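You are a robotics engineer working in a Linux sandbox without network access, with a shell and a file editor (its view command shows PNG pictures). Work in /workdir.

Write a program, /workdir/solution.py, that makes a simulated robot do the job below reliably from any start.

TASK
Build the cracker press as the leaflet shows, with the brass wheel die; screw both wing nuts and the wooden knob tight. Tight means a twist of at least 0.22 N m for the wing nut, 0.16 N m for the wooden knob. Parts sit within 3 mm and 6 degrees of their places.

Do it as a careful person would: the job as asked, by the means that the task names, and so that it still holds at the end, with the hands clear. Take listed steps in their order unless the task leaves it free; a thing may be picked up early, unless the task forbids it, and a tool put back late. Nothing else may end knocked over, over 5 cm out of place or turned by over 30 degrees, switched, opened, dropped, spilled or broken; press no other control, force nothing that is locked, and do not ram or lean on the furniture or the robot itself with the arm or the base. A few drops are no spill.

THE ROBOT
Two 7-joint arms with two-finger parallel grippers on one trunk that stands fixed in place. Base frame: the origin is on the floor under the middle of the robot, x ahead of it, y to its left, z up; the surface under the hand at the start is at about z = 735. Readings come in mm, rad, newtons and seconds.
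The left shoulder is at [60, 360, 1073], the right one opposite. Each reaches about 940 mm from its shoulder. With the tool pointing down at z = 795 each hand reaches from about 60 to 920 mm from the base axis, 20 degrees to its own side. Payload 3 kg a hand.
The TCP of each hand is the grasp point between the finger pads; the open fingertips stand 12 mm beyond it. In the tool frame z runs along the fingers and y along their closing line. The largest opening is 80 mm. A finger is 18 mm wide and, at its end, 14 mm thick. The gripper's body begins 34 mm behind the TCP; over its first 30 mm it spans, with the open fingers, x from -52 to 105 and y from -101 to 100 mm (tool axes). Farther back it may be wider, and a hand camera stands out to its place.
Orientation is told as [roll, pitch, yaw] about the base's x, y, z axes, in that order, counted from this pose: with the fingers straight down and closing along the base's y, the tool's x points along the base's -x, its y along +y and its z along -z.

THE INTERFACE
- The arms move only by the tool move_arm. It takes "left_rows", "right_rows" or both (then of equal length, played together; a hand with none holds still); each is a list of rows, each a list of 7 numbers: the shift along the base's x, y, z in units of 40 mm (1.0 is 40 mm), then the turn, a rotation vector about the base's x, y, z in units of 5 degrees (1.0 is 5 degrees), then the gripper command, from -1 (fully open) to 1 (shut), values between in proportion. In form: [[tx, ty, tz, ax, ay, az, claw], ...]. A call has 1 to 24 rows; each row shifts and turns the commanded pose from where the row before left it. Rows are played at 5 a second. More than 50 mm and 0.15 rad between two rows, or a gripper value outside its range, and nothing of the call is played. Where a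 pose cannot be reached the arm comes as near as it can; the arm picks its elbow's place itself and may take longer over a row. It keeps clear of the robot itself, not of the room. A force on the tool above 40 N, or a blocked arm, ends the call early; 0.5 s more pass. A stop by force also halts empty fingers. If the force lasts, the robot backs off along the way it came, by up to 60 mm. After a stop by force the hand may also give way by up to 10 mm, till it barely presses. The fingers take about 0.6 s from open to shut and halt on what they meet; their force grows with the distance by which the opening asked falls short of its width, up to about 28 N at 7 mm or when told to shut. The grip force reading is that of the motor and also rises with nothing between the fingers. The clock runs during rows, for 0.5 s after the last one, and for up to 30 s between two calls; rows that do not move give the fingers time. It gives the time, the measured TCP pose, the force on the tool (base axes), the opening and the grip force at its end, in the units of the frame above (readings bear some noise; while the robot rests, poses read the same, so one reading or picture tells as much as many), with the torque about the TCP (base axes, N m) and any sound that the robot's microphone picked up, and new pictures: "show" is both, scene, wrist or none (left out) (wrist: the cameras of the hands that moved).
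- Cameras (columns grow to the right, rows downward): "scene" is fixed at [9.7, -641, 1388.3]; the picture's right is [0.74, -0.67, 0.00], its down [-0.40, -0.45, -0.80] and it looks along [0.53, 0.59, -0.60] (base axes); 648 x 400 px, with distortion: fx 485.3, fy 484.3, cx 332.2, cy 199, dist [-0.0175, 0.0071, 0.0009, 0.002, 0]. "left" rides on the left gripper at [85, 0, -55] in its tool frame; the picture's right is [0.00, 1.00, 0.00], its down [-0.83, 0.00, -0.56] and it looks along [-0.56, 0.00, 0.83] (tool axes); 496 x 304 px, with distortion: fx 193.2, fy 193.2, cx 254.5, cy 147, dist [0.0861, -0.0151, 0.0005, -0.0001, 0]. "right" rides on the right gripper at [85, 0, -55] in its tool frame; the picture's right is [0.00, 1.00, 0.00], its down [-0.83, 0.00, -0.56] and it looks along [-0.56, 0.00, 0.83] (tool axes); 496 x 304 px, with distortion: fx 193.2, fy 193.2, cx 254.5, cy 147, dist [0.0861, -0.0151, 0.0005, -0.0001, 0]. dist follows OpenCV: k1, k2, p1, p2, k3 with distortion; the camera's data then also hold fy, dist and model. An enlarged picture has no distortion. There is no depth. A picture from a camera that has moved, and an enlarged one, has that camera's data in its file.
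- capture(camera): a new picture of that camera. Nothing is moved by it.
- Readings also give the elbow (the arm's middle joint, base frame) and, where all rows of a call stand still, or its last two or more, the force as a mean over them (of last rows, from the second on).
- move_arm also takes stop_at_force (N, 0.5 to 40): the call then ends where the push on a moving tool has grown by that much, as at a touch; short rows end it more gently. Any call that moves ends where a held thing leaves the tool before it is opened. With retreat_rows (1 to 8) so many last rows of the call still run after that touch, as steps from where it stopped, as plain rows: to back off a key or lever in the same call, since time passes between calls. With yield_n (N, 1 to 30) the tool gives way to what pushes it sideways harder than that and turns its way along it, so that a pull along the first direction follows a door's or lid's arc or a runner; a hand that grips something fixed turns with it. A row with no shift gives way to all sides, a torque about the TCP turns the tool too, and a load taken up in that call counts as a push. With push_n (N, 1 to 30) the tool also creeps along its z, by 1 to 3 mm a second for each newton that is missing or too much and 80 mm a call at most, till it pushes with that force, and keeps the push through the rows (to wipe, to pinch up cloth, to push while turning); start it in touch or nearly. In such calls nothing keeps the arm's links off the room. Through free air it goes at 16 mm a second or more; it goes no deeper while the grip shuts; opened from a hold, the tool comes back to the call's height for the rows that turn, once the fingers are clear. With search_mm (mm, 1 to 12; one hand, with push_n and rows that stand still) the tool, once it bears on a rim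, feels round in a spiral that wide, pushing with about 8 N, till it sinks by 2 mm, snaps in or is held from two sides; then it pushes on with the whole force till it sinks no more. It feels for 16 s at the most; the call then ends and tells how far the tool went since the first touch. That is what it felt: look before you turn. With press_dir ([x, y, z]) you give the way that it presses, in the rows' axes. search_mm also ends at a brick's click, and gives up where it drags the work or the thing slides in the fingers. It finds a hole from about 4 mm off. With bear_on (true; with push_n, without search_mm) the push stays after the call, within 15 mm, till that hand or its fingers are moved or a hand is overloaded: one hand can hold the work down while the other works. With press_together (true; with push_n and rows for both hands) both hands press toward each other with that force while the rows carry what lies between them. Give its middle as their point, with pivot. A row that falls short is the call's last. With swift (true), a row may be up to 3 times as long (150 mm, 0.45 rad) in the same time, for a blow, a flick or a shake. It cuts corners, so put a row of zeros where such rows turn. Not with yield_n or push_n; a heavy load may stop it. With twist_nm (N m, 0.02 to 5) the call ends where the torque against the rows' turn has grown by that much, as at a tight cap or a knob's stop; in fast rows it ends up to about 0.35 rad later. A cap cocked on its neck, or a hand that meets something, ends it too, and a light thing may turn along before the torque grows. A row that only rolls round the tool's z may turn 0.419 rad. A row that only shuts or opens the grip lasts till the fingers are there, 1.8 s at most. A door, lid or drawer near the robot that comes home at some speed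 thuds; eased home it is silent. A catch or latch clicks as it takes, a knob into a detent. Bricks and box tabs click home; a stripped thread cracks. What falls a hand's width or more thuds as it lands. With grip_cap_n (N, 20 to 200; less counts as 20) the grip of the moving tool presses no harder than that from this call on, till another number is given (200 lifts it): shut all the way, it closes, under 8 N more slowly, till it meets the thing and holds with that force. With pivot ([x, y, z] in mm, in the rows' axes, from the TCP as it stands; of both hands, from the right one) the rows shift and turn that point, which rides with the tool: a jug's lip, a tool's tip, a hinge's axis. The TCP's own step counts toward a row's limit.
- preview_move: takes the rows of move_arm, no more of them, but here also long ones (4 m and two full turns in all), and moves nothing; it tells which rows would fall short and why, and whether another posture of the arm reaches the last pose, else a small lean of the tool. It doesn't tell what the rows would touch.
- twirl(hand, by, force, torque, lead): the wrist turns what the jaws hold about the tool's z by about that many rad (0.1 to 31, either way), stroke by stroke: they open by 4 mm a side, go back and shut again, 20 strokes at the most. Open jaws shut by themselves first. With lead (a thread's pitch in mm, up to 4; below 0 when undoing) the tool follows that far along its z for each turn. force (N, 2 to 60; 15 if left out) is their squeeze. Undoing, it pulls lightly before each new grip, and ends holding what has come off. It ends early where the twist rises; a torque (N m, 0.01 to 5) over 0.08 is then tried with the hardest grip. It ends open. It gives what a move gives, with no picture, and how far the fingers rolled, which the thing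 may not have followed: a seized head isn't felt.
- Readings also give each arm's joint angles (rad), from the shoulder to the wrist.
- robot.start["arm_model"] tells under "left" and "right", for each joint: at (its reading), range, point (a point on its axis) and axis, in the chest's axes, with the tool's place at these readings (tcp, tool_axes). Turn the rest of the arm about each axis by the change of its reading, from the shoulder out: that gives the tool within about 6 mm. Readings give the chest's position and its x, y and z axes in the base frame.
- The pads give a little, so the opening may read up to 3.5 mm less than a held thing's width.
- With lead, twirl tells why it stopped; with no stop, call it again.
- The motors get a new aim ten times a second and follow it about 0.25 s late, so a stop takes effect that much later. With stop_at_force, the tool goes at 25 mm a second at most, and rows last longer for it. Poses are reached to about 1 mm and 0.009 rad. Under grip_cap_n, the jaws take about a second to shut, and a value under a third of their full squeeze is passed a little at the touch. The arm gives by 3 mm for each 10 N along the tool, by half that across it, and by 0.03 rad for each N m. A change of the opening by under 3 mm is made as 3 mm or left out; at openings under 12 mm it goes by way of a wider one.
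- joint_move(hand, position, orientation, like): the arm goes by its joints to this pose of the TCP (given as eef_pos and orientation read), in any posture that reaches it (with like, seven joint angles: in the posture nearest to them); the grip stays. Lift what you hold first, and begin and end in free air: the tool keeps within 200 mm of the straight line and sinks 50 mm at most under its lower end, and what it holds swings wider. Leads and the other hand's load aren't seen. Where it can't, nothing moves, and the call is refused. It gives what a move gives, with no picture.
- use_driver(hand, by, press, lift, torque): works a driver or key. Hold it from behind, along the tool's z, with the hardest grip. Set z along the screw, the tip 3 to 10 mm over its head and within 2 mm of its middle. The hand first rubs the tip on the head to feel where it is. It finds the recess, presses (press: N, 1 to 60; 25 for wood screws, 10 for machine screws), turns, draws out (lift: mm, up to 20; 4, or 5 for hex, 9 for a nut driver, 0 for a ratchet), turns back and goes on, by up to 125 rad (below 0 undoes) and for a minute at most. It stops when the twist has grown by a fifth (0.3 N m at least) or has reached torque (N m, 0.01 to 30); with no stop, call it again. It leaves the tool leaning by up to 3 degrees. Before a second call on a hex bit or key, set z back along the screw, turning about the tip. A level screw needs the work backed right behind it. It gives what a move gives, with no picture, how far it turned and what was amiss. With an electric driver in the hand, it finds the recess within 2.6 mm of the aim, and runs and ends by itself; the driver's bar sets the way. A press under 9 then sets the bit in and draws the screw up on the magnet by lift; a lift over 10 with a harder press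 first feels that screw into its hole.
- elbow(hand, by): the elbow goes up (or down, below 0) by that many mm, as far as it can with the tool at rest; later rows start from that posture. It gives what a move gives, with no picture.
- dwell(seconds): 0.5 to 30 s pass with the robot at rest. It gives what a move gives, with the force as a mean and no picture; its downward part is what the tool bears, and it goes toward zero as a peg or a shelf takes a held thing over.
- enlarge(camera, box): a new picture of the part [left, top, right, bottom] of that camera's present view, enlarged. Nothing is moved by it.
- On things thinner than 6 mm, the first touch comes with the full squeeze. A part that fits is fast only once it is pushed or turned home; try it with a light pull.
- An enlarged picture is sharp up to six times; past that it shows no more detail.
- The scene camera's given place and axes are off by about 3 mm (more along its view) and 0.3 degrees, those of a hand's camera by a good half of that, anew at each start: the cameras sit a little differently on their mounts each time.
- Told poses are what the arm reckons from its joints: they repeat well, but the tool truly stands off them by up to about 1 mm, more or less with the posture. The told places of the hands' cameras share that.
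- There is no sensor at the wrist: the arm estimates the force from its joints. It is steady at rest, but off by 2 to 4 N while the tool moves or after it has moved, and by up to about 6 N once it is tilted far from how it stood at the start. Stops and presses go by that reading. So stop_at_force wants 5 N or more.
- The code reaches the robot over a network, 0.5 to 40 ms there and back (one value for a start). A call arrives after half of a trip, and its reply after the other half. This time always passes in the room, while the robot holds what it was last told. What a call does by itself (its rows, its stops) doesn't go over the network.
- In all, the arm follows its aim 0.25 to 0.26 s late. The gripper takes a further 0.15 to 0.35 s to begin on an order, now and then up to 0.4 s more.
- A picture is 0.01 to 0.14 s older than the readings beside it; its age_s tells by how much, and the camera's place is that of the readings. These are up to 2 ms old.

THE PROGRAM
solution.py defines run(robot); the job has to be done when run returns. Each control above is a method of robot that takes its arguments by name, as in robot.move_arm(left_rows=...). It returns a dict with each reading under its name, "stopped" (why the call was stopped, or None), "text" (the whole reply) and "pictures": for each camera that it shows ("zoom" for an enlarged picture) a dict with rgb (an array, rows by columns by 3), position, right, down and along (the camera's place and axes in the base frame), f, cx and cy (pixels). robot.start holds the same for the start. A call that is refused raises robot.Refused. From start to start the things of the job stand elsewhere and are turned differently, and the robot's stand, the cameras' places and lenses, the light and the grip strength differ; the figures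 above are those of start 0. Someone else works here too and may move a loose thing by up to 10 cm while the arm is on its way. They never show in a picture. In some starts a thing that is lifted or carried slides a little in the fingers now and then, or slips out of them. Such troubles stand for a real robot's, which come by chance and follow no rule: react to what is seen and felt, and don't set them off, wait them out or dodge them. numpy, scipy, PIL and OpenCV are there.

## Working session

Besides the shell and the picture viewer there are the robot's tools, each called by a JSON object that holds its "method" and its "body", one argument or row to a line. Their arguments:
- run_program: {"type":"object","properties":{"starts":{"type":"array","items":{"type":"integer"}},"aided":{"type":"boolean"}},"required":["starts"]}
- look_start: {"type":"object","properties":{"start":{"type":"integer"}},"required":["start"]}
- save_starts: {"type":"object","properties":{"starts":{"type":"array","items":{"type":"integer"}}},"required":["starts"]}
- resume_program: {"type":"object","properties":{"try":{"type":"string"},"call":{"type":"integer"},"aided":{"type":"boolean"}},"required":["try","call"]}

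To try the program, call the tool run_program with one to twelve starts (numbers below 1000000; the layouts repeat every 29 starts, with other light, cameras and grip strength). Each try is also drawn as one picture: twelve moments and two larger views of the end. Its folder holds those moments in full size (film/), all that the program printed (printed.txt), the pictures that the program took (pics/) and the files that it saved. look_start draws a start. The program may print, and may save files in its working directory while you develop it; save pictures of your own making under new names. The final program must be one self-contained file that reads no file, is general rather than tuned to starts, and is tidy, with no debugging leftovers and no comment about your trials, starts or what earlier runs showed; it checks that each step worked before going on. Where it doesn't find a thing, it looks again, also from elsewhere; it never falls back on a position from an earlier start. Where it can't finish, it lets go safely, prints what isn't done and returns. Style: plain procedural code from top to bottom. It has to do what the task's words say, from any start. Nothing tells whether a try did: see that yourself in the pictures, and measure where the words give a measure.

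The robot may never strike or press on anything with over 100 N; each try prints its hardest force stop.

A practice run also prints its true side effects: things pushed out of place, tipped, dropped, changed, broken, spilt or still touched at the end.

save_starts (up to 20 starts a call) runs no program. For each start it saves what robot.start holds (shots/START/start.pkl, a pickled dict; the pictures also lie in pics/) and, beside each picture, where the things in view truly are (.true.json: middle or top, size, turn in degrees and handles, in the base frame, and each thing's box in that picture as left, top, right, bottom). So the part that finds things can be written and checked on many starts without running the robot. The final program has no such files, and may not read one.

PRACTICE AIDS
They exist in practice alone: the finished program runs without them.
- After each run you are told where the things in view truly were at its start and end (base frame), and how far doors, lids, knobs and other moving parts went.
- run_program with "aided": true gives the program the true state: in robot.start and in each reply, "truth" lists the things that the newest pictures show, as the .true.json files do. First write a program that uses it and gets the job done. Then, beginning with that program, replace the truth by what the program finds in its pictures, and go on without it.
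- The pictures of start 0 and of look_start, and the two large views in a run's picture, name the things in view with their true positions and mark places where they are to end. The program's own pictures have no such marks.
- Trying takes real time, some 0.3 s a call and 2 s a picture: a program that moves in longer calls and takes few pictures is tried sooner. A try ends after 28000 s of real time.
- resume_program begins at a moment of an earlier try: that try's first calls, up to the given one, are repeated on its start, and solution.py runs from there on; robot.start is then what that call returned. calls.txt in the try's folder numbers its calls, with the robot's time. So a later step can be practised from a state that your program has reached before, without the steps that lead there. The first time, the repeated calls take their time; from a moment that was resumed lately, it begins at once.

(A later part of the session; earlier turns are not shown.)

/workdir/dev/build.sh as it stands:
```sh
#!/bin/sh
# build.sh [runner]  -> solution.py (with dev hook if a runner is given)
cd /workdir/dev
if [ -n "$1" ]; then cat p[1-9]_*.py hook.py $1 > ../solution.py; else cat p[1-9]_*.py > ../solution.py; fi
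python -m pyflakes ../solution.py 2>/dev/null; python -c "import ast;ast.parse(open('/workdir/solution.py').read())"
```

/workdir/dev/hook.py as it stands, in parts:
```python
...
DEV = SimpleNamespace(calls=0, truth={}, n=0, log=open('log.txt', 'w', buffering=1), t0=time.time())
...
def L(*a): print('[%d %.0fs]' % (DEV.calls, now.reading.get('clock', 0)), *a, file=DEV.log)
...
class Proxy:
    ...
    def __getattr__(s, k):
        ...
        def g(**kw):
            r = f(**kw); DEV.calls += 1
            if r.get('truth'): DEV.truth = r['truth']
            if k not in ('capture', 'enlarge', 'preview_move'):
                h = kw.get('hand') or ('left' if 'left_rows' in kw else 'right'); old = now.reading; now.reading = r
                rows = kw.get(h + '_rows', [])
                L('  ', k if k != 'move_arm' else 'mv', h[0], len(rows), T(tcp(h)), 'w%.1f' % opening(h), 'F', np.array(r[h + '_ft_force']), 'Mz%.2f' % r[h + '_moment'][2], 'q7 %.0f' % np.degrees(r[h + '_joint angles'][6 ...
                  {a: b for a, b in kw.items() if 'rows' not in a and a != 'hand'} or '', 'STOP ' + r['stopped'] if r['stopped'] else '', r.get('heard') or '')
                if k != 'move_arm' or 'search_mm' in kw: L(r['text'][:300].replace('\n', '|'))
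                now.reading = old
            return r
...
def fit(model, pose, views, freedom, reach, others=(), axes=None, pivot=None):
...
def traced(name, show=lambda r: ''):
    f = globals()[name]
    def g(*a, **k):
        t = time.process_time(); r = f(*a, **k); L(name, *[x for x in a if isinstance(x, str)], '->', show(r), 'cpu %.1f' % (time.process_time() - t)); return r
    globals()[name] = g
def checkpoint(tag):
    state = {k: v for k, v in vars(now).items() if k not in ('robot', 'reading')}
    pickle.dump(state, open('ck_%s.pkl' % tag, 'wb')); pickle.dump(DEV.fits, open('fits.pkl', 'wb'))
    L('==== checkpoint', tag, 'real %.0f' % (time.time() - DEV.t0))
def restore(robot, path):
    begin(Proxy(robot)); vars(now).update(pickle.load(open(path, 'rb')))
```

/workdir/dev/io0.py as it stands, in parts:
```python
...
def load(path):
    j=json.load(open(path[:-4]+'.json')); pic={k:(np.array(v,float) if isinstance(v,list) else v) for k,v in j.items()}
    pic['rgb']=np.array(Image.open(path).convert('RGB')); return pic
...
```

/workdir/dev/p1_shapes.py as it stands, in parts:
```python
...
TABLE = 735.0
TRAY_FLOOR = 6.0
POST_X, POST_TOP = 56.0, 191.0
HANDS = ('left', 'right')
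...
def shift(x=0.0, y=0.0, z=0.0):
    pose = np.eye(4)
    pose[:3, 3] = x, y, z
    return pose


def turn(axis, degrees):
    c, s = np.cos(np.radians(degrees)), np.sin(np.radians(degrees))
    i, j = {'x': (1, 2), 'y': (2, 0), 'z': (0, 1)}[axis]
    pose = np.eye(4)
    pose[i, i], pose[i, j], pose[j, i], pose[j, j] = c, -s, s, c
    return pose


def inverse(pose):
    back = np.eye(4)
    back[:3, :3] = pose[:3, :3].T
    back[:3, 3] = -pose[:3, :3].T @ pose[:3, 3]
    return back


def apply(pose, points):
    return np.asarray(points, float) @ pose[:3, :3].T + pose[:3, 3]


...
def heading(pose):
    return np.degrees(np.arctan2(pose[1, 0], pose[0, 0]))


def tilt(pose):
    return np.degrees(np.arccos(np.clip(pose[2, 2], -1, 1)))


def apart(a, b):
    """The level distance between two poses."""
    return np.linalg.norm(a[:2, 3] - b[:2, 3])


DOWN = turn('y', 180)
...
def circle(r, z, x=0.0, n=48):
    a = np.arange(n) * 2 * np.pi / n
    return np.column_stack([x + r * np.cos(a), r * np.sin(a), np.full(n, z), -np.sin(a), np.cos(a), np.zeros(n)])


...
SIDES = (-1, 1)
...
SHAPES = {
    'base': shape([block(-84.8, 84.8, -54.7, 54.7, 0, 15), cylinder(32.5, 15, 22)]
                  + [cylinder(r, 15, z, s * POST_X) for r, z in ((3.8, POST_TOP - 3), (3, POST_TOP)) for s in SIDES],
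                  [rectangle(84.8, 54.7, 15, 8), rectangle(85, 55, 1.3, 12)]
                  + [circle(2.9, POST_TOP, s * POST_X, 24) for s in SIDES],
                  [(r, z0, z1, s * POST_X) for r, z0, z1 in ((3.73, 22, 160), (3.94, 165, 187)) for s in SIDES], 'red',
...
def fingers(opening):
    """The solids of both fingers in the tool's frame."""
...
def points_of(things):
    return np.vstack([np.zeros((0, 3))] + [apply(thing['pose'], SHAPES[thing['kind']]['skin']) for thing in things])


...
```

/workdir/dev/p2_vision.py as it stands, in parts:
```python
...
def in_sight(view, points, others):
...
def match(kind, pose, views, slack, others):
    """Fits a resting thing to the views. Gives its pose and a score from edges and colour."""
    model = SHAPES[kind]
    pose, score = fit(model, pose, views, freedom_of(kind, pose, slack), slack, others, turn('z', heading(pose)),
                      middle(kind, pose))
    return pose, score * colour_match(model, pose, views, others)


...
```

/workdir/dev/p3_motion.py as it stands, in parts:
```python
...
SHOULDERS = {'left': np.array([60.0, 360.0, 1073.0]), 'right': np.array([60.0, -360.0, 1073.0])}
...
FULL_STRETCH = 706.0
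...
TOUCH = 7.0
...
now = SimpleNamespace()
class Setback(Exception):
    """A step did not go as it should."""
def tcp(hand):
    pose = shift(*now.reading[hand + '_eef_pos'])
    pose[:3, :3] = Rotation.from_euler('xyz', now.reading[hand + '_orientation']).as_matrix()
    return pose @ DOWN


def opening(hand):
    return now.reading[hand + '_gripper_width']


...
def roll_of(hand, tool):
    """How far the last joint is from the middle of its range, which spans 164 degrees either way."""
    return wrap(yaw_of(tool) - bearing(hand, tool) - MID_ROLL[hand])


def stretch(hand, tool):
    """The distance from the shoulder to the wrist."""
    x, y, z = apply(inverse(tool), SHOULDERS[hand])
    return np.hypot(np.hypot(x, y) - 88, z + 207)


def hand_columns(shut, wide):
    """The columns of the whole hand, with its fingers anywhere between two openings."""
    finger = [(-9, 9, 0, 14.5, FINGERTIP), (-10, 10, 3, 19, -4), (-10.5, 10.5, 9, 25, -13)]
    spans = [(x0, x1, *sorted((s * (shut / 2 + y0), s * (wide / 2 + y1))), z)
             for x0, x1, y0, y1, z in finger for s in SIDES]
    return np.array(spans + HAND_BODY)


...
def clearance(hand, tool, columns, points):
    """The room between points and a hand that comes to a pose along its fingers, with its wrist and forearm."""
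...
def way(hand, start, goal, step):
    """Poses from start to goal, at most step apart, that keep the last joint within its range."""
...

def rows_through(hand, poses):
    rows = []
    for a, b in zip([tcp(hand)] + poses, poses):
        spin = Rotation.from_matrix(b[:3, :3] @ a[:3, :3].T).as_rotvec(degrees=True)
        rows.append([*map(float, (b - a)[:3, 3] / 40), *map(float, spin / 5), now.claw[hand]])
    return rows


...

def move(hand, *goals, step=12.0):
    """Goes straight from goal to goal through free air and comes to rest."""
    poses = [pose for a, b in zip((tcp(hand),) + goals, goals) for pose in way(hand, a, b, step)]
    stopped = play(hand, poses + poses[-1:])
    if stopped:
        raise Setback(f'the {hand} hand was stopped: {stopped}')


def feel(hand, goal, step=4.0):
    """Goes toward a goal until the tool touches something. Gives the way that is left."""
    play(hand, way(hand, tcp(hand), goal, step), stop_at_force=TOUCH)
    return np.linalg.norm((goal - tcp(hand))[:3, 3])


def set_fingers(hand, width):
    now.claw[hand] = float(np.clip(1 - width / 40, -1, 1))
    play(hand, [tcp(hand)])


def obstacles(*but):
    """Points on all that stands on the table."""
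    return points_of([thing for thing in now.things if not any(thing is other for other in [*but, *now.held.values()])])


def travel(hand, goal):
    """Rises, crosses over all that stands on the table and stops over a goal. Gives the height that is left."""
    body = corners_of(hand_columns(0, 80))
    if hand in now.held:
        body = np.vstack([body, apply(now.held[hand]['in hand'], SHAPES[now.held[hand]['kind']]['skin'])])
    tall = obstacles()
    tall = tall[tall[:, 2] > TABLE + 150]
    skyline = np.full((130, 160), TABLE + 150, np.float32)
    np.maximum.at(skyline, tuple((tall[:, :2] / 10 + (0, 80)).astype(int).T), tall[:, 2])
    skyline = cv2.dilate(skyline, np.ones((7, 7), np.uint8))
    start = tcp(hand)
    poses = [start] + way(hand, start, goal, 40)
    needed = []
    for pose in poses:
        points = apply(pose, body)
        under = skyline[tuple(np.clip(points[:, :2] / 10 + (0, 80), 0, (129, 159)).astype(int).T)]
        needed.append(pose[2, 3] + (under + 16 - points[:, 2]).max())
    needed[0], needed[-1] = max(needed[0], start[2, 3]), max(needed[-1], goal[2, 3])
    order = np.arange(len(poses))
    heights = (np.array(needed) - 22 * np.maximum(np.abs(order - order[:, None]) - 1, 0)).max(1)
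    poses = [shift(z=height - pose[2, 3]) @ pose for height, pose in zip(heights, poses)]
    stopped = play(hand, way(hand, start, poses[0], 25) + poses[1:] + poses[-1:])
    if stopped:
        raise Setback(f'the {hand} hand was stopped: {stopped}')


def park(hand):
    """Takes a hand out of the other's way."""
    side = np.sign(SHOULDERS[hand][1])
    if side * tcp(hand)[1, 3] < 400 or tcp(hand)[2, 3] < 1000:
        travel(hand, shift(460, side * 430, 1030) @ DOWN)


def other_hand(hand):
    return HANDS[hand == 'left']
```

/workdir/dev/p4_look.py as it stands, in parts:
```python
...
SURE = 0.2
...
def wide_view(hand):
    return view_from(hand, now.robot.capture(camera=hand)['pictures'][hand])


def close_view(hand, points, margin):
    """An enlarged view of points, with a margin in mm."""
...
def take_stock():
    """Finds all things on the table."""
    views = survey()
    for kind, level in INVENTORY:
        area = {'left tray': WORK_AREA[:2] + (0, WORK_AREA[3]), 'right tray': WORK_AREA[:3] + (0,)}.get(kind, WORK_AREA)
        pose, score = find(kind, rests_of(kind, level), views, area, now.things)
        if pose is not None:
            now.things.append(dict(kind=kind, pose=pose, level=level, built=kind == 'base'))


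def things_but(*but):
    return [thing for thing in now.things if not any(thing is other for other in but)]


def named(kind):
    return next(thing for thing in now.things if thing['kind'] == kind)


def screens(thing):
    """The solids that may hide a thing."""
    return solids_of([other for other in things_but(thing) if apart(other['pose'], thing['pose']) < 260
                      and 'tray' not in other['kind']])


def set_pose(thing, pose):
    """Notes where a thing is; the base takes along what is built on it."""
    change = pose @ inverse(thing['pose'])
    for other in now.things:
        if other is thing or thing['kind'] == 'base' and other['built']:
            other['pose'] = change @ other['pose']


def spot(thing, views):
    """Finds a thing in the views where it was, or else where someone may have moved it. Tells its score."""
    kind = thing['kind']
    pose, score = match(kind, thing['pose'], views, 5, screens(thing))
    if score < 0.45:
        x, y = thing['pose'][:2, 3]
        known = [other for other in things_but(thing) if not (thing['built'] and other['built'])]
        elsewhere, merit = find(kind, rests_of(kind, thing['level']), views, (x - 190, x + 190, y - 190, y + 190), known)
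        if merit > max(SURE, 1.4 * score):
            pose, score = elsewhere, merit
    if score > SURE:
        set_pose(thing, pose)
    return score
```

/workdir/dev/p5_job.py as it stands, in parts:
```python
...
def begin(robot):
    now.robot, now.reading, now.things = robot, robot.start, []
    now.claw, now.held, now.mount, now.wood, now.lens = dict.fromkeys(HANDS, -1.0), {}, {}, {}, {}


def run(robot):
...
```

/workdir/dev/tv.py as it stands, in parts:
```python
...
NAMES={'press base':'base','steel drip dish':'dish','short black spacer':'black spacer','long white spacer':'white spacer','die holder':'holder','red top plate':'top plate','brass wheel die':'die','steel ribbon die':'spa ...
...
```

```bash
cd /workdir/dev && python - <<'EOF'
import re
s=open('p3_motion.py').read()
old=s[s.index('def rows_through'):s.index('def move(')]
new='''def blend(a, b, share):
    """The pose that lies a share of the way from a to b."""
    swing = Rotation.from_matrix(b[:3, :3] @ a[:3, :3].T).as_rotvec()
    pose = shift(*a[:3, 3] + share * (b - a)[:3, 3])
    pose[:3, :3] = Rotation.from_rotvec(share * swing).as_matrix() @ a[:3, :3]
    return pose


def rows_through(hand, poses):
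    rows = []
    for a, b in zip([now.aim[hand]] + poses, poses):
        spin = Rotation.from_matrix(b[:3, :3] @ a[:3, :3].T).as_rotvec(degrees=True)
        rows.append([*map(float, (b - a)[:3, 3] / 40), *map(float, spin / 5), now.claw[hand]])
    return rows


def play(hand, poses, **options):
    """Takes the tool through poses, a row each. Tells why it was stopped, if it was. The arm lands a little off at
    random, so its aim is taken to lie between where it was sent and where it stands."""
    for k in range(0, len(poses), 24):
        rows, goal = rows_through(hand, poses[k:k + 24]), poses[k:k + 24][-1]
        now.reading = now.robot.move_arm(**{hand + '_rows': rows}, **options)
        stopped = now.reading['stopped']
        far_off = np.linalg.norm((tcp(hand) - goal)[:3, 3]) > 4
        now.aim[hand] = blend(goal, tcp(hand), 1.0 if stopped or far_off or 'push_n' in options else 0.4)
        if hand in now.held:
            now.held[hand]['pose'] = tcp(hand) @ now.held[hand]['in hand']
        if stopped:
            return stopped
    return None


'''
s=s.replace(old,new)
s=s.replace("zip((tcp(hand),) + goals, goals)","zip((now.aim[hand],) + goals, goals)")
s=s.replace("play(hand, way(hand, tcp(hand), goal, step), stop_at_force=TOUCH)","play(hand, way(hand, now.aim[hand], goal, step), stop_at_force=force)").replace("def feel(hand, goal, step=4.0)","def feel(hand, goal, step=4.0, force=TOUCH)")
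s=s.replace("play(hand, [tcp(hand)])","play(hand, [now.aim[hand]])").replace("start = tcp(hand)\n","start = now.aim[hand]\n")
open('p3_motion.py','w').write(s)
s=open('p5_job.py').read()
s=s.replace("dict.fromkeys(HANDS, -1.0), {}, {}, {}, {}\n","dict.fromkeys(HANDS, -1.0), {}, {}, {}, {}\n    now.aim = {hand: tcp(hand) for hand in HANDS}\n")
open('p5_job.py','w').write(s)
EOF
cat > r2.py <<'EOF'
def base_truth():
    return [(t['centre'],t['yaw'],t['tilt']) for t in DEV.truth if t['name']=='press base']
def run(robot):
    begin(Proxy(robot))
    h='left'; now.claw[h]=1.0
    R=turn('z',-90)@DOWN
    c=np.array([590.3,-51.3])
    for d in [(0,0),(1.5,0),(-1.5,0),(0,1.5),(0,-1.5),(2.5,0),(-2.5,0),(0,2.5),(0,-2.5)]:
        at=lambda z: shift(*(c+d),z)@R
        move(h,at(974),step=6); 
        if apart(tcp(h),at(0))>0.6: move(h,at(974))
        p=tcp(h)[:3,3].copy()
        left=feel(h,at(958),2,15)
        print(d,'from',p[:2]-c,'end',tcp(h)[:3,3]-(*c,0),'F',now.reading['left_ft_force'],'stop' if now.reading['stopped'] else '')
        move(h,at(974),step=5)
    for d in [(3,0),(0,3),(-3,0),(0,-3)]:
        at=lambda z: shift(*(c+d),z)@R
        move(h,at(972),step=6)
        feel(h,at(960),2,6)
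        t=now.reading['clock']
        play(h,[now.aim[h]]*2,push_n=8,search_mm=4)
        print(d,'end',tcp(h)[:3,3]-(*c,0),'F',now.reading['left_ft_force'],now.reading['stopped'],'%.1f s'%(now.reading['clock']-t), now.reading['text'].split('clock')[0][:300])
        move(h,shift(z=975-now.aim[h][2,3])@now.aim[h],step=8)
EOF
./build.sh r2.py
```

```text
(no output)
```

{"method": "resume_program", "body": {
  "try": "012_start0",
  "call": 47
}}

```text
start 0: the program ran to its end; ended at 175 s after 44 calls; force stops 0; side effects: cp leg1 is still touched; picture: runs/014_start0/film.png
truly, at the start (base frame, mm): press base middle [538.0, -72.0, 830.0], turned -158.0 degrees; steel drip dish middle [539.0, 108.0, 750.0], turned -73.0 degrees; short black spacer middle [433.0, 117.0, 764.0], turned 180.0 degrees; long white spacer middle [598.0, 104.0, 786.0], turned -94.0 degrees; short black spacer middle [481.0, 228.0, 764.0], turned -152.0 degrees; long white spacer middle [658.0, 100.0, 786.0], turned -94.0 degrees; die holder middle [542.0, 229.0, 761.0], turned -94.0 degrees; red top plate middle [704.0, 224.0, 751.0], turned -83.0 degrees; brass wheel die middle [554.0, -361.0, 752.0], turned -89.0 degrees; press barrel middle [652.0, -284.0, 781.0], turned -89.0 degrees; plunger middle [622.0, -368.0, 811.0], turned -112.0 degrees; blue stop ring middle [477.0, -437.0, 748.0], turned -89.0 degrees; wing nut middle [515.0, -459.0, 749.0], turned 98.0 degrees; wing nut middle [476.0, -357.0, 751.0], turned -89.0 degrees; wooden knob middle [585.0, -447.0, 761.0], turned 83.0 degrees; press parts tray middle [559.0, 193.0, 747.0], turned -94.0 degrees
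truly, at the end (base frame, mm): press base middle [538.0, -72.0, 830.0], turned -158.0 degrees; steel drip dish middle [539.0, 108.0, 750.0], turned -73.0 degrees; short black spacer middle [486.0, -92.0, 776.0], turned 169.0 degrees; long white spacer middle [598.0, 104.0, 786.0], turned -94.0 degrees; short black spacer middle [590.0, -51.0, 957.0], turned 148.0 degrees; long white spacer middle [658.0, 100.0, 786.0], turned -94.0 degrees; die holder middle [542.0, 229.0, 761.0], turned -94.0 degrees; red top plate middle [704.0, 224.0, 751.0], turned -83.0 degrees; brass wheel die middle [554.0, -361.0, 752.0], turned -89.0 degrees; press barrel middle [652.0, -284.0, 781.0], turned -89.0 degrees; plunger middle [622.0, -368.0, 811.0], turned -112.0 degrees; blue stop ring middle [477.0, -437.0, 748.0], turned -89.0 degrees; wing nut middle [515.0, -459.0, 749.0], turned 98.0 degrees; wing nut middle [476.0, -357.0, 751.0], turned -89.0 degrees; wooden knob middle [585.0, -447.0, 761.0], turned 83.0 degrees; press fittings tray middle [574.0, -360.0, 741.0], turned -89.0 degrees
(0, 0) from [-0.2  0.3] end [ -0.2   0.2 957.4] F [-0.1, 0.6, 0.4] 
(1.5, 0) from [ 1.  -0.1] end [  1.1   0.1 957.5] F [0.6, 1.2, 0.8] 
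(-1.5, 0) from [-1.3 -0.1] end [ -0.6   0.2 958. ] F [2.0, -1.6, 1.1] 
(0, 1.5) from [-0.4  1.4] end [ -0.4   0.6 958.1] F [0.9, -2.0, 2.1] 
(0, -1.5) from [ 0.1 -1.1] end [  0.1  -1.1 958.3] F [-0.3, 2.7, 0.9] 
(2.5, 0) from [ 2.5 -0.1] end [  2.7  -0.3 967. ] F [0.4, 0.2, 0.0] stop
(-2.5, 0) from [-2.6 -0.1] end [ -2.8  -0.1 967.6] F [1.0, 1.4, 1.1] stop
(0, 2.5) from [0.1 2.6] end [ -0.3   2.5 967.4] F [0.2, 1.1, 1.3] stop
(0, -2.5) from [ 0.9 -2.4] end [  0.2  -2.1 957.6] F [0.8, 1.5, -0.1] 
(3, 0) end [  0.5  -0.6 891.7] F [0.1, 0.9, 1.7] stopped in row 2 (left hand): it sank and bears again, or is held from two sides; the commanded pose is now the measured one 8.1 s 
(0, 3) end [  0.2  -0.1 891.7] F [-0.1, -0.1, 0.3] stopped in row 2 (left hand): it sank and bears again, or is held from two sides; the commanded pose is now the measured one 8.9 s 
(-3, 0) end [ -0.3  -0.3 891.5] F [0.0, 0.3, 0.7] stopped in row 2 (left hand): it sank and bears again, or is held from two sides; the commanded pose is now the measured one 7.1 s 
(0, -3) end [  0.4  -0.9 891.8] F [0.7, 1.9, 1.3] stopped in row 2 (left hand): it sank and bears again, or is held from two sides; the commanded pose is now the measured one 8.6 s
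```

```bash
cd /workdir/dev && head -c 1500 list.txt; cat list.py; cat > t.py <<'EOF'
from tv import *
for s in range(20):
    f=glob.glob('/workdir/shots/%d/**/*scene.true.json'%s,recursive=True)+glob.glob('/workdir/shots/%d/**/*.true.json'%s,recursive=True)
    th={}
    for g in f:
        j=json.load(open(g)); j=j if isinstance(j,list) else j.get('things',j)
        for t in j: th[(t['name'],tuple(t['centre']))]=t
    out=[]
    for t in th.values():
        k=NAMES.get(t['name'])
        if not k or 'tray' in k or k=='spare die': continue
        c=np.array(t['centre'][:2],float)
        if k=='base':
            d=np.array([np.cos(np.radians(t['yaw'])),np.sin(np.radians(t['yaw']))])*56
            b='base %s z%d y%d L %s R %s'%(c,t['centre'][2],t['yaw'],*[[int(np.linalg.norm(c+e*d-SHOULDERS[h][:2])) for e in (-1,0,1)] for h in HANDS])
        else:
            r=min(np.linalg.norm(c-SHOULDERS[h][:2]) for h in HANDS)
            if r>765: out.append('%s %d(y%d t%d)'%(k,r,t['yaw'],t.get('tilt',0)))
    print(s,b,'|',', '.join(out))
EOF
python t.py
```

```text
press base
   0 538 -72 830 170 110 191 -158 0 735 926
   1 517 -72 830 170 110 191 35 0 735 926
   2 701 -72 830 170 110 191 168 0 735 926
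   3 663 -17 830 170 110 191 3 0 735 926
   4 649 79 830 170 110 191 -11 0 735 926
   5 587 99 830 170 110 191 -148 0 735 926
   6 592 -41 830 170 110 191 -107 0 735 926
   7 678 -113 830 170 110 191 59 0 735 926
   8 677 8 830 170 110 191 -103 0 735 926
   9 476 73 830 170 110 191 -65 0 735 926
   10 623 -6 830 170 110 191 -137 0 735 926
   11 730 2 830 170 110 191 -160 0 735 926
   12 719 58 830 170 110 191 152 0 735 926
   13 532 -6 830 170 110 191 -125 0 735 926
   14 693 -34 830 170 110 191 -8 0 735 926
   15 738 -6 830 170 110 191 84 0 735 926
   16 476 10 830 170 110 191 166 0 735 926
   17 569 -7 830 170 110 191 -144 0 735 926
   18 625 16 830 170 110 191 -172 0 735 926
   19 624 57 830 170 110 191 112 0 735 926
steel drip dish
   0 539 108 750 57 57 18 -73 0 741 759
   1 470 115 750 57 57 18 -90 0 741 759
   2 623 99 750 57 57 18 -88 0 741 759
   3 573 211 750 57 57 18 -89 0 741 759
   4 613 252 750 57 57 18 -59 0 741 759
   5 579 259 750 57 57 18 -53 0 741 759
   6 537 136 750 57 57 18 -7 0 741 759
   7 570 115 750 57 57 18 -90 0 741 759
   8 626 199 750 57 57 18 -91 0 741 759
   9 457 268 750 57 57 18 -58 0 741 759
   10 520 165 750 57 57 18 -90 0 741 759
   11 615 187 750 57 57 18 -84 0 741 759
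   12 589 306 750 57 57 18 39 0 741 759
   13 511 189 750 57 57 18 -83 0 741 759
   14 547 192 750 57 57 18 32 0 741 759
   15 598 214import json,glob,pickle,numpy as np
from collections import defaultdict
D=defaultdict(list)
for s in range(20):
    th={}
    seen=[]
    for c in ('scene','left','right'):
        for t in json.load(open(f'shots/{s}/pics/000_{c}.true.json'))['things']:
            k=(t['name'],tuple(t['centre']))
            if k not in seen:
                seen.append(k); D[t['name']].append((s,t))
for n,l in D.items():
    print(n)
    for s,t in l: print('  ',s,t['centre'],t['size'],t['yaw'],t['tilt'],t['foot_top_z'])
0 base [538. -72.] z830 y-158 L [670, 644, 621] R [613, 558, 502] | 
1 base [517. -72.] z830 y35 L [620, 628, 642] R [484, 540, 596] | 
2 base [701. -72.] z830 y168 L [825, 772, 721] R [748, 702, 658] | white spacer 798(y-88 t0), top plate 832(y-51 t6)
3 base [663. -17.] z830 y3 L [666, 711, 757] R [644, 693, 744] | 
4 base [649.  79.] z830 y-11 L [598, 652, 706] R [698, 734, 773] | white spacer 774(y-89 t0), top plate 802(y-161 t8)
5 base [587.  99.] z830 y-148 L [619, 588, 560] R [754, 698, 643] | 
6 base [592. -41.] z830 y-107 L [649, 666, 687] R [662, 620, 579] | 
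7 base [ 678. -113.] z830 y59 L [786, 778, 773] R [621, 665, 710] | top plate 799(y-13 t5)
8 base [677.   8.] z830 y-103 L [696, 710, 728] R [758, 718, 680] | white spacer 774(y-91 t0)
9 base [476.  73.] z830 y-65 L [457, 505, 554] R [622, 600, 582] | 
10 base [623.  -6.] z830 y-137 L [687, 671, 660] R [720, 665, 610] | 
11 base [730.   2.] z830 y-160 L [798, 759, 723] R [816, 761, 706] | top plate 783(y176 t7)
12 base [719.  58.] z830 y152 L [780, 724, 669] R [809, 780, 754] | black spacer 816(y150 t0), knob 809(y95 t0)
13 base [532.  -6.] z830 y-125 L [597, 597, 602] R [643, 590, 537] | 
14 base [693. -34.] z830 y-8 L [694, 745, 797] R [667, 712, 758] | 
15 base [738.  -6.] z830 y84 L [793, 770, 750] R [735, 764, 797] | white spacer 777(y-90 t0)
16 base [476.  10.] z830 y166 L [594, 543, 493] R [590, 556, 527] | 
17 base [569.  -7.] z830 y-144 L [647, 627, 612] R [675, 619, 563] | 
18 base [625.  16.] z830 y-172 L [705, 661, 619] R [729, 678, 628] | 
19 base [624.  57.] z830 y112 L [684, 640, 598] R [689, 701, 717] | dish 792(y-159 t0)
```

```bash
cd /workdir/dev && awk '/^wing nut/{f=1;print;next} /^[a-z]/{f=0} f' list.txt | head -60; awk '/^red top plate/{f=1;print;next} /^[a-z]/{f=0} f' list.txt; python - <<'EOF'
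import pickle,numpy as np
s=pickle.load(open('/workdir/shots/0/start.pkl','rb'))
for h in ('left','right'):
    m=s['arm_model'][h]
    print(h, {k:(v if k!='joints' else None) for k,v in m.items()} if isinstance(m,dict) else m)
    for j in m.get('joints',[]): print(j)
EOF
```

```text
wing nut
   0 515 -459 749 38 17 21 98 90 741 758
   0 476 -357 751 38 17 21 -89 0 741 762
   1 428 -203 743 38 17 21 -50 90 735 752
   1 469 -344 749 38 17 21 161 90 741 758
   2 546 -226 743 38 17 21 115 90 735 752
   2 583 -382 751 38 17 21 -82 0 741 762
   3 506 -179 749 38 17 21 -109 90 741 758
   3 534 -250 749 38 17 21 78 90 741 758
   4 700 -95 743 38 17 21 113 90 735 752
   4 566 -234 749 38 17 21 -150 90 741 758
   5 491 -90 749 38 17 21 65 90 741 758
   5 607 -328 749 38 17 21 -145 90 741 758
   6 554 -404 749 38 17 21 27 90 741 758
   6 520 -283 749 38 17 21 -134 90 741 758
   7 500 -308 749 38 17 21 -85 90 741 758
   7 514 -391 749 38 17 21 -79 90 741 758
   8 557 -202 749 38 17 21 121 90 741 758
   8 565 -294 749 38 17 21 -109 90 741 758
   9 432 -154 751 38 17 21 -87 0 741 762
   9 436 -227 751 38 17 21 -87 0 741 762
   10 457 -236 751 38 17 21 -73 0 741 762
   10 465 -287 749 38 17 21 -17 90 741 758
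   11 551 -278 749 38 17 21 22 90 741 758
   11 752 -367 749 38 17 21 -26 90 741 758
   12 743 -181 749 38 17 21 86 90 741 758
   12 628 -87 749 38 17 21 -58 90 741 758
   13 473 -159 749 38 17 21 -9 90 741 758
   13 470 -250 749 38 17 21 75 90 741 758
   14 513 -274 751 38 17 21 -63 0 741 762
   14 468 -388 743 38 17 21 47 90 735 752
   15 592 -252 751 38 17 21 -94 0 741 762
   15 667 -435 749 38 17 21 75 90 741 758
   16 358 -212 749 38 17 21 -61 90 741 758
   16 400 -304 751 38 17 21 -75 0 741 762
   17 400 -172 749 38 17 21 10 90 741 758
   17 403 -242 749 38 17 21 122 90 741 758
   18 515 -260 751 38 17 21 -86 0 741 762
   18 657 -172 743 38 17 21 -38 90 735 752
   19 547 -218 749 38 17 21 -50 90 741 758
   19 501 -272 743 38 17 21 -9 90 729 758
red top plate
   0 704 224 751 140 52 12 -83 15 735 766
   1 711 218 749 140 52 12 28 6 735 764
   2 879 213 747 140 52 12 -51 6 735 760
   3 786 323 750 140 52 12 90 7 741 760
   4 862 365 751 140 52 12 -161 8 735 767
   5 685 375 755 140 52 12 -90 0 749 761
   6 762 259 752 140 52 12 13 3 742 763
   7 842 193 747 140 52 12 -13 5 735 759
   8 800 281 755 140 52 12 -55 0 749 761
   9 725 366 747 140 52 12 -109 7 735 759
   10 727 263 752 140 52 12 -27 4 741 764
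   11 842 307 750 140 52 12 176 7 735 764
   12 760 354 755 140 52 12 87 0 749 761
   13 745 296 749 140 52 12 14 6 735 763
   14 786 254 751 140 52 12 151 3 741 760
   15 785 275 755 140 52 12 -90 0 749 761
   16 684 295 748 140 52 12 -26 5 735 761
   17 704 315 750 140 52 12 -22 7 735 765
   18 818 257 749 140 52 12 -156 6 735 762
   19 735 375 755 140 52 12 -90 0 749 761
left {'at': [0.28955, -0.01763, 0.09861, 2.17102, 0.00209, 0.98768, 0.38781], 'range': [[-2.86234, 2.86234], [-1.72788, 1.72788], [-2.86234, 2.86234], [0.10472, 3.03687], [-2.86234, 2.86234], [-0.57596, 3.12414], [-3.64774, 2.07694]], 'point': [[60.0, 360.0, 0.0], [60.0, 360.0, 0.0], [54.7, 361.6, 316.0], [131.0, 330.4, 317.4], [469.9, 192.0, 175.0], [469.9, 192.0, 175.0], [551.4, 158.8, 68.0]], 'axis': [[0.0, 0.0, -1.0], [0.2855, 0.9584, 0.0], [0.0169, -0.005, -0.9998], [0.3785, 0.9256, 0.0017], [-0.7732, 0.3152, 0.5503], [0.3774, 0.926, -0.0001], [-0.0003, 0.0002, 1.0]], 'slides': [False, False, False, False, False, False, False], 'tcp': [551.4, 158.8, -32.0], 'tool_axes': [[-1.0, -0.0008, -0.0003], [-0.0008, 1.0, -0.0002], [0.0003, -0.0002, -1.0]]}
right {'at': [0.09617, -0.27821, 0.08971, 2.32408, 0.02775, 1.09415, 0.17069], 'range': [[-2.86234, 2.86234], [-1.72788, 1.72788], [-2.86234, 2.86234], [0.10472, 3.03687], [-2.86234, 2.86234], [-0.57596, 3.12414], [-3.64774, 2.07694]], 'point': [[60.0, -360.0, 0.0], [60.0, -360.0, 0.0], [-26.4, -368.3, 303.8], [51.5, -353.4, 326.4], [424.8, -287.1, 223.8], [424.8, -287.1, 223.8], [511.6, -272.2, 116.8]], 'axis': [[0.0, 0.0, 1.0], [-0.0959, 0.9954, 0.0], [-0.2734, -0.0264, 0.9615], [-0.1814, 0.9831, -0.0246], [0.8761, 0.1501, -0.4582], [-0.1689, 0.9856, 0.0], [0.0006, 0.0001, -1.0]], 'slides': [False, False, False, False, False, False, False], 'tcp': [511.7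, -272.2, 16.8], 'tool_axes': [[-1.0, 0.001, -0.0006], [0.001, 1.0, 0.0001], [0.0006, 0.0001, -1.0]]}
```

```bash
cd /workdir/dev
python - <<'EOF'
s=open('p3_motion.py').read()
s=s.replace('''        if hand in now.held:
            now.held[hand]['pose'] = tcp(hand) @ now.held[hand]['in hand']
        if stopped:
''','''        follow_load(hand)
        if stopped:
''')
s=s.replace('''def play(hand''','''def follow_load(hand):
    """Notes where the thing in a hand now is, and whether it is still between the fingers."""
    thing = now.held.get(hand)
    if thing:
        thing['pose'] = tcp(hand) @ thing['in hand']
        if opening(hand) < thing['width'] - 4:
            del now.held[hand]
            thing['lost'] = True
            raise Setback(f'the {thing["kind"]} slipped out of the fingers')


def play(hand''')
s=s.replace('''def feel(hand, goal, step=4.0, force=TOUCH):
    """Goes toward a goal until the tool touches something. Gives the way that is left."""
    play(hand, way(hand, now.aim[hand], goal, step), stop_at_force=force)
    return np.linalg.norm((goal - tcp(hand))[:3, 3])
''','''def at_height(tool, z):
    return shift(z=z - tool[2, 3]) @ tool


def feel(hand, goal, step=4.0, force=TOUCH):
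    """Goes down toward a goal until the tool touches something. Gives the height that is left."""
    play(hand, way(hand, now.aim[hand], goal, step), stop_at_force=force)
    return tcp(hand)[2, 3] - goal[2, 3]
''')
s=s.replace("poses = [shift(z=height - pose[2, 3]) @ pose for height, pose in zip(heights, poses)]","poses = list(map(at_height, poses, heights))")
s=s.replace(" and stops over a goal. Gives the height that is left."," and stops over a goal.")
s=s.replace("return points_of([thing for thing in now.things if not any(thing is other for other in [*but, *now.held.values()])])","return points_of(things_but(*but, *now.held.values()))")
open('p3_motion.py','w').write(s)
s=open('p4_look.py').read()
s=s.replace("level=level, built=kind == 'base'))","level=level, built=kind == 'base', lost=False))")
s=s.replace('''    return [thing for thing in now.things if not any(thing is other for other in but)]
''','''    return [thing for thing in now.things if not thing['lost'] and not any(thing is other for other in but)]
''')
s=s.replace('''def screens(thing):''','''def floor_at(pose):
    """The height of the table or the tray's floor under a pose."""
    inside = [np.abs(apply(inverse(thing['pose']), pose[:3, 3])[:2]) < (125, 140)
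              for thing in now.things if 'tray' in thing['kind']]
    return TABLE + TRAY_FLOOR * any(map(all, inside))


def screens(thing):''')
s+='''

def check_around(thing, views):
    """Finds a thing and its loose neighbours in the views. Tells whether all still stand where they stood."""
    still = True
    for other in [thing] + [other for other in things_but(thing, *now.held.values()) if other['kind'] in GRIPS
                            and not other['built'] and apart(other['pose'], thing['pose']) < 200]:
        before = other['pose']
        face = apply(before, SHAPES[other['kind']]['face'])
        if other is thing or any(in_sight(view, face, screens(other)).mean() > 0.7 for view in views):
            spot(other, views)
            still &= apart(before, other['pose']) < 8
    return still
'''
open('p4_look.py','w').write(s)
EOF
rm p5_job.py
cat > p5_take.py <<'EOF'


# ---------------------------------------------------------------- taking

# How a thing is held: its width, how far above its foot the TCP is, the step between the fingers' possible headings.
GRIPS = {'black spacer': (18, 43, 5), 'white spacer': (18, 87, 5), 'dish': (57, 24, 5), 'holder': (57.5, 24, 5),
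         'die': (48, 17.5, 5), 'barrel': (48, 75, 5), 'plunger': (9.5, 116, 90), 'top plate': (52, 15, 180),
         'nut': (17, 17, 180), 'ring': (30, 19, 5), 'knob': (48, 32, 5)}


def merit(hand, tool, columns, points, rise):
    """How well a tool pose suits an arm that comes down to it from rise above; at 0 or less it won't do."""
    roll = abs(roll_of(hand, tool))
    if roll > 135 or max(stretch(hand, shift(z=z) @ tool) for z in (0, rise)) > FULL_STRETCH:
        return -99.0
    heights = (0,) if tilt(tool) > 165 else (0, 25, 60, 120)
    room = min(clearance(hand, shift(z=z) @ tool, columns, points) for z in heights)
    return min(room - 2, 12) * (1 - roll / 500)


def near(points, pose, radius=300):
    return points[np.hypot(*(points[:, :2] - pose[:2, 3]).T) < radius]


def turns_of(period):
    return [turn('z', yaw) for yaw in range(0, 360, period or 5)]


def gape(width):
    return min(width + 16, 80)


def pick_up(hand, thing, grasp, width):
    """Looks at a thing from above and from close by, grips it and lifts it off. A grasp is the tool's pose in the
    thing's frame. Tells whether it did; it doesn't if things have been moved."""
    kind, model = thing['kind'], SHAPES[thing['kind']]
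    park(other_hand(hand))
    now.claw[hand] = claw_for(gape(width))
    travel(hand, shift(z=60) @ thing['pose'] @ grasp)
    views = [wide_view(hand)]
    if not check_around(thing, views):
        return False
    top = apply(thing['pose'], model['skin'])[:, 2].max()
    move(hand, at_height(thing['pose'] @ grasp, top + 38), step=16)
    views.append(close_view(hand, apply(thing['pose'], model['skin']), 10))
    pose, score = match(kind, thing['pose'], views, 4, screens(thing))
    if match(kind, pose, views[1:], 2, screens(thing))[1] < max(SURE, score) / 2:
        raise Setback(f'the {kind} is not where it was')
    thing['pose'], tool = pose, pose @ grasp
    move(hand, at_height(tool, top + 18))
    if feel(hand, tool, 5) > 3:
        raise Setback(f'the fingers met something on their way to the {kind}')
    set_fingers(hand, 0)
    if not -4.5 < opening(hand) - width < 2:
        raise Setback(f'the fingers did not close on the {kind}')
    thing['in hand'], thing['width'] = inverse(grasp), opening(hand)
    thing['in hand'][[0, 2], 3] = (inverse(tcp(hand)) @ pose)[[0, 2], 3]
    now.held[hand] = thing
    move(hand, shift(z=30) @ now.aim[hand], step=8)
    return True


def upright(pose, pivot=(0, 0, 0)):
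    """A pose without its tilt, turned about a point of its own."""
    return shift(*apply(pose, pivot)) @ turn('z', heading(pose)) @ shift(*-np.array(pivot, float))


def see_in_hand(hand, views):
    """Measures how a thing sits in the fingers."""
    thing, tool = now.held[hand], tcp(hand)
    model = SHAPES[thing['kind']]
    freedom = [1.5, 0.3, 4, 0.5, 2, 3 * (model['period'] > 0)]
    pose, score = fit(model, thing['pose'], views, freedom, 4, axes=tool, pivot=apply(tool, (0, 0, 5)))
    square = DOWN @ inverse(tool) @ pose
    thing['in hand'] = DOWN @ (upright(square) if tilt(square) < 1.5 else square)
    follow_load(hand)
    return score


def let_go(hand):
    thing = now.held.pop(hand)
    set_fingers(hand, opening(hand) + 12)
    return thing
EOF
cat > p6_build.py <<'EOF'


# ---------------------------------------------------------------- building

def stage(kind, guide, x, seat, entry, lowest=0.0):
    """A step of the leaflet: a part goes on a guide, x from its middle along the line of the posts. Over the table,
    seat is the height at which it comes to rest, entry that at which it meets the guide, and lowest the least height
    of the TCP that leaves the hand clear."""
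    return SimpleNamespace(kind=kind, guide=guide, x=x, seat=TABLE + seat, entry=TABLE + entry, lowest=TABLE + lowest)


STEPS = [*(stage('black spacer', 'base', s * POST_X, 18, POST_TOP, 162) for s in SIDES),
         stage('dish', 'base', 0, 18, 22), stage('holder', 'base', 0, 64, POST_TOP),
         stage('die', 'holder', 0, 72, 89, 101), stage('barrel', 'holder', 0, 82, 89),
         stage('plunger', 'barrel', 0, 82, 162),
         *(stage('white spacer', 'base', s * POST_X, 72, POST_TOP, 162) for s in SIDES),
         stage('top plate', 'plunger', 0, 162, 222, 192)]


def seat_of(step, height):
    """The pose of a step's part, headed as the base is, on its way down."""
    return shift(*named(step.guide)['pose'][:2, 3], height) @ turn('z', heading(named('base')['pose'])) @ shift(step.x)


def best_turn(hand, thing, step, in_hand):
    """The merit of the best of a seat's equal turns for a thing that is held so, and that turn."""
    width, seat = GRIPS[step.kind][0], seat_of(step, step.seat)
    columns, points, options = hand_columns(width, width + 12), near(obstacles(thing), seat), []
    for spin in turns_of(SHAPES[step.kind]['period']):
        tool = seat @ spin @ inverse(in_hand)
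        low, high = max(tool[2, 3], step.lowest), tool[2, 3] + max(step.entry, TABLE + POST_TOP) - step.seat + 16
        options.append((merit(hand, at_height(tool, low), columns, points, high - low), spin))
    return max(options, key=lambda option: option[0])


def plan_grasp(thing, step):
    """The best hand and grasp that take a standing thing straight to its seat, after their merit."""
    width, height, period = GRIPS[thing['kind']]
    columns, points = hand_columns(width, gape(width)), near(obstacles(thing), thing['pose'])
    options = []
    for hand in HANDS:
        there = None
        for spin in turns_of(period):
            grasp = shift(z=height) @ spin @ DOWN
            here = merit(hand, thing['pose'] @ grasp, columns, points, 180)
            if here > 0:
                if there is None or SHAPES[thing['kind']]['period']:
                    there = best_turn(hand, thing, step, inverse(grasp))[0]
                if there > 0:
                    ease = 1 - stretch(hand, thing['pose'] @ grasp) / 1000
                    options.append((min(here, there) + 0.2 * (here + there) + ease, hand, grasp))
    return max(options, key=lambda option: option[0], default=(0, None, None))


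def guide_view(hand, step):
    rim = circle(8 if step.x or step.guide == 'plunger' else 30, 0, n=8)[:, :3]
    if step.kind == 'holder':
        rim = np.array([(s * POST_X, 0, 0) for s in SIDES])
    return close_view(hand, np.vstack([apply(seat_of(step, step.entry - z), rim) for z in (0, 15)]), 10)


def see_guide(step, views):
    """Measures where the top of a step's guide is."""
    guide = named(step.guide)
    top = seat_of(step, step.entry)[:3, 3]
    freedom = [2, 2, 1, 0.3, 0.3, 1.5 * (SHAPES[step.guide]['period'] > 0)]
    pose, score = fit(SHAPES[step.guide], guide['pose'], views, freedom, 3, screens(guide), pivot=top)
    if score < SURE:
        raise Setback(f'the {step.guide} is not to be seen')
    set_pose(guide, at_height(upright(pose, apply(inverse(guide['pose']), top)), guide['pose'][2, 3]))


def line_up(hand, step):
    """Carries the held thing over its guide, looks at both from three places and lines them up. Gives its turn."""
    thing = now.held[hand]
    for _ in range(3):
        spin = best_turn(hand, thing, step, thing['in hand'])[1]
        swing = turn('z', -np.copysign(75, roll_of(hand, seat_of(step, step.entry) @ spin @ inverse(thing['in hand']))))
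        views = []
        for aside in (swing, np.eye(4)):
            travel(hand, seat_of(step, step.entry + 20) @ aside @ spin @ inverse(thing['in hand']) @ shift(x=-35))
            views.append(wide_view(hand))
            if not check_around(named('base'), views):
                break
            views.append(guide_view(hand, step))
        else:
            break
    else:
        raise Setback('the base does not stay in its place')
    see_in_hand(hand, views[2:3] + [close_view(hand, apply(thing['pose'], SHAPES[step.kind]['skin']), 8)])
    see_guide(step, views)
    over = seat_of(step, step.entry + 12) @ spin @ inverse(thing['in hand'])
    move(hand, at_height(over, now.aim[hand][2, 3]), over)
    views.append(guide_view(hand, step))
    see_guide(step, views)
    close = seat_of(step, step.entry + 5) @ spin @ inverse(thing['in hand'])
    move(hand, close)
    if apart(tcp(hand), close) > 0.6:
        move(hand, close)
    return spin


def sink(hand, height):
    """Lowers the TCP to a height, feeling for the hole where the held thing bears on a rim. Tells if it got there."""
    for _ in range(2):
        start = now.aim[hand]
        slow = at_height(start, max(start[2, 3] - 18, height))
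        play(hand, way(hand, start, slow, 2.5) + way(hand, slow, at_height(start, height), 5), stop_at_force=12)
        if tcp(hand)[2, 3] > height + 4:
            play(hand, [now.aim[hand]] * 2, push_n=8, search_mm=4)
        if tcp(hand)[2, 3] <= height + 4:
            return True
    return False


def insert(hand, step):
    """Puts the held thing on its guide, lowers it as far as the hand can go and lets go."""
    thing = now.held[hand]
    spin = line_up(hand, step)
    home = seat_of(step, step.seat) @ spin
    if not sink(hand, max((home @ inverse(thing['in hand']))[2, 3] - 1, step.lowest)):
        move(hand, at_height(now.aim[hand], tcp(hand)[2, 3] + step.entry + 12 - thing['pose'][2, 3]))
        raise Setback(f'the {step.kind} does not go on')
    let_go(hand)
    thing['pose'], thing['built'] = home, True
    move(hand, shift(z=50) @ now.aim[hand], step=16)
    views = [close_view(hand, apply(home, SHAPES[step.kind]['skin']), 15)]
    match(step.kind, home, views, 4, screens(thing))


def install(step):
    loose = [thing for thing in now.things if thing['kind'] == step.kind and not thing['built']]
    for _ in range(6):
        if now.held:
            return insert(*now.held, step)
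        thing = min(loose, key=lambda thing: apart(thing['pose'], seat_of(step, TABLE)))
        _, hand, grasp = plan_grasp(thing, step)
        if hand is None:
            raise Setback('no plan')
        pick_up(hand, thing, grasp, GRIPS[step.kind][0])


def begin(robot):
    now.robot, now.reading, now.things = robot, robot.start, []
    now.claw, now.held, now.mount, now.wood, now.lens = dict.fromkeys(HANDS, -1.0), {}, {}, {}, {}
    now.aim = {hand: tcp(hand) for hand in HANDS}


def run(robot):
    begin(robot)
    take_stock()
    for step in STEPS:
        install(step)
EOF
python - <<'EOF'
s=open('/workdir/dev/p3_motion.py').read()
s=s.replace('''def set_fingers(hand, width):
    now.claw[hand] = float(np.clip(1 - width / 40, -1, 1))
''','''def claw_for(width):
    return float(np.clip(1 - width / 40, -1, 1))


def set_fingers(hand, width):
    now.claw[hand] = claw_for(width)
''')
open('/workdir/dev/p3_motion.py','w').write(s)
s=open('/workdir/dev/p4_look.py').read()
s=s.replace('''            now.things.append(dict(''','''            pose = at_height(pose, TABLE) if kind == 'base' else pose
            now.things.append(dict(''')
s=s.replace('''    if score > SURE:
        set_pose(thing, pose)
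''','''    if score > SURE:
        set_pose(thing, at_height(pose, TABLE) if kind == 'base' else pose)
''')
open('/workdir/dev/p4_look.py','w').write(s)
s=open('/workdir/dev/hook.py').read()
s=s.replace("""'STOP ' + r['stopped'] if""","""'STOP ' + r['stopped'].split(': ', 1)[-1][:70] if""").replace("""if k != 'move_arm' or 'search_mm' in kw: L(""","""if k != 'move_arm' or 'search_mm' in kw or 'twist_nm' in kw and r['stopped']: L(""").replace("r['text'][:300]","r['text'].split('clock:')[0][:400]")
s=s.replace("""    begin(Proxy(robot)); vars(now).update(pickle.load(open(path, 'rb')))""","""    begin(Proxy(robot)); vars(now).update(pickle.load(open(path, 'rb'))); now.aim = {hand: tcp(hand) for hand in HANDS}""")
open('/workdir/dev/hook.py','w').write(s)
EOF
cat > r1.py <<'EOF'
traced('plan_grasp', lambda r: (round(r[0],1), r[1]))
def run(robot):
    begin(Proxy(robot))
    try:
        take_stock(); checkpoint('stock')
        for k, step in enumerate(STEPS):
            for attempt in range(2):
                try:
                    install(step); checkpoint(k); break
                except Setback as why:
                    L('SETBACK', why); print(k, why)
                    if not now.held: raise
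            else: break
    except Exception:
        traceback.print_exc(file=sys.stdout); checkpoint('fail')
EOF
./build.sh r1.py
```

```text
(no output)
```

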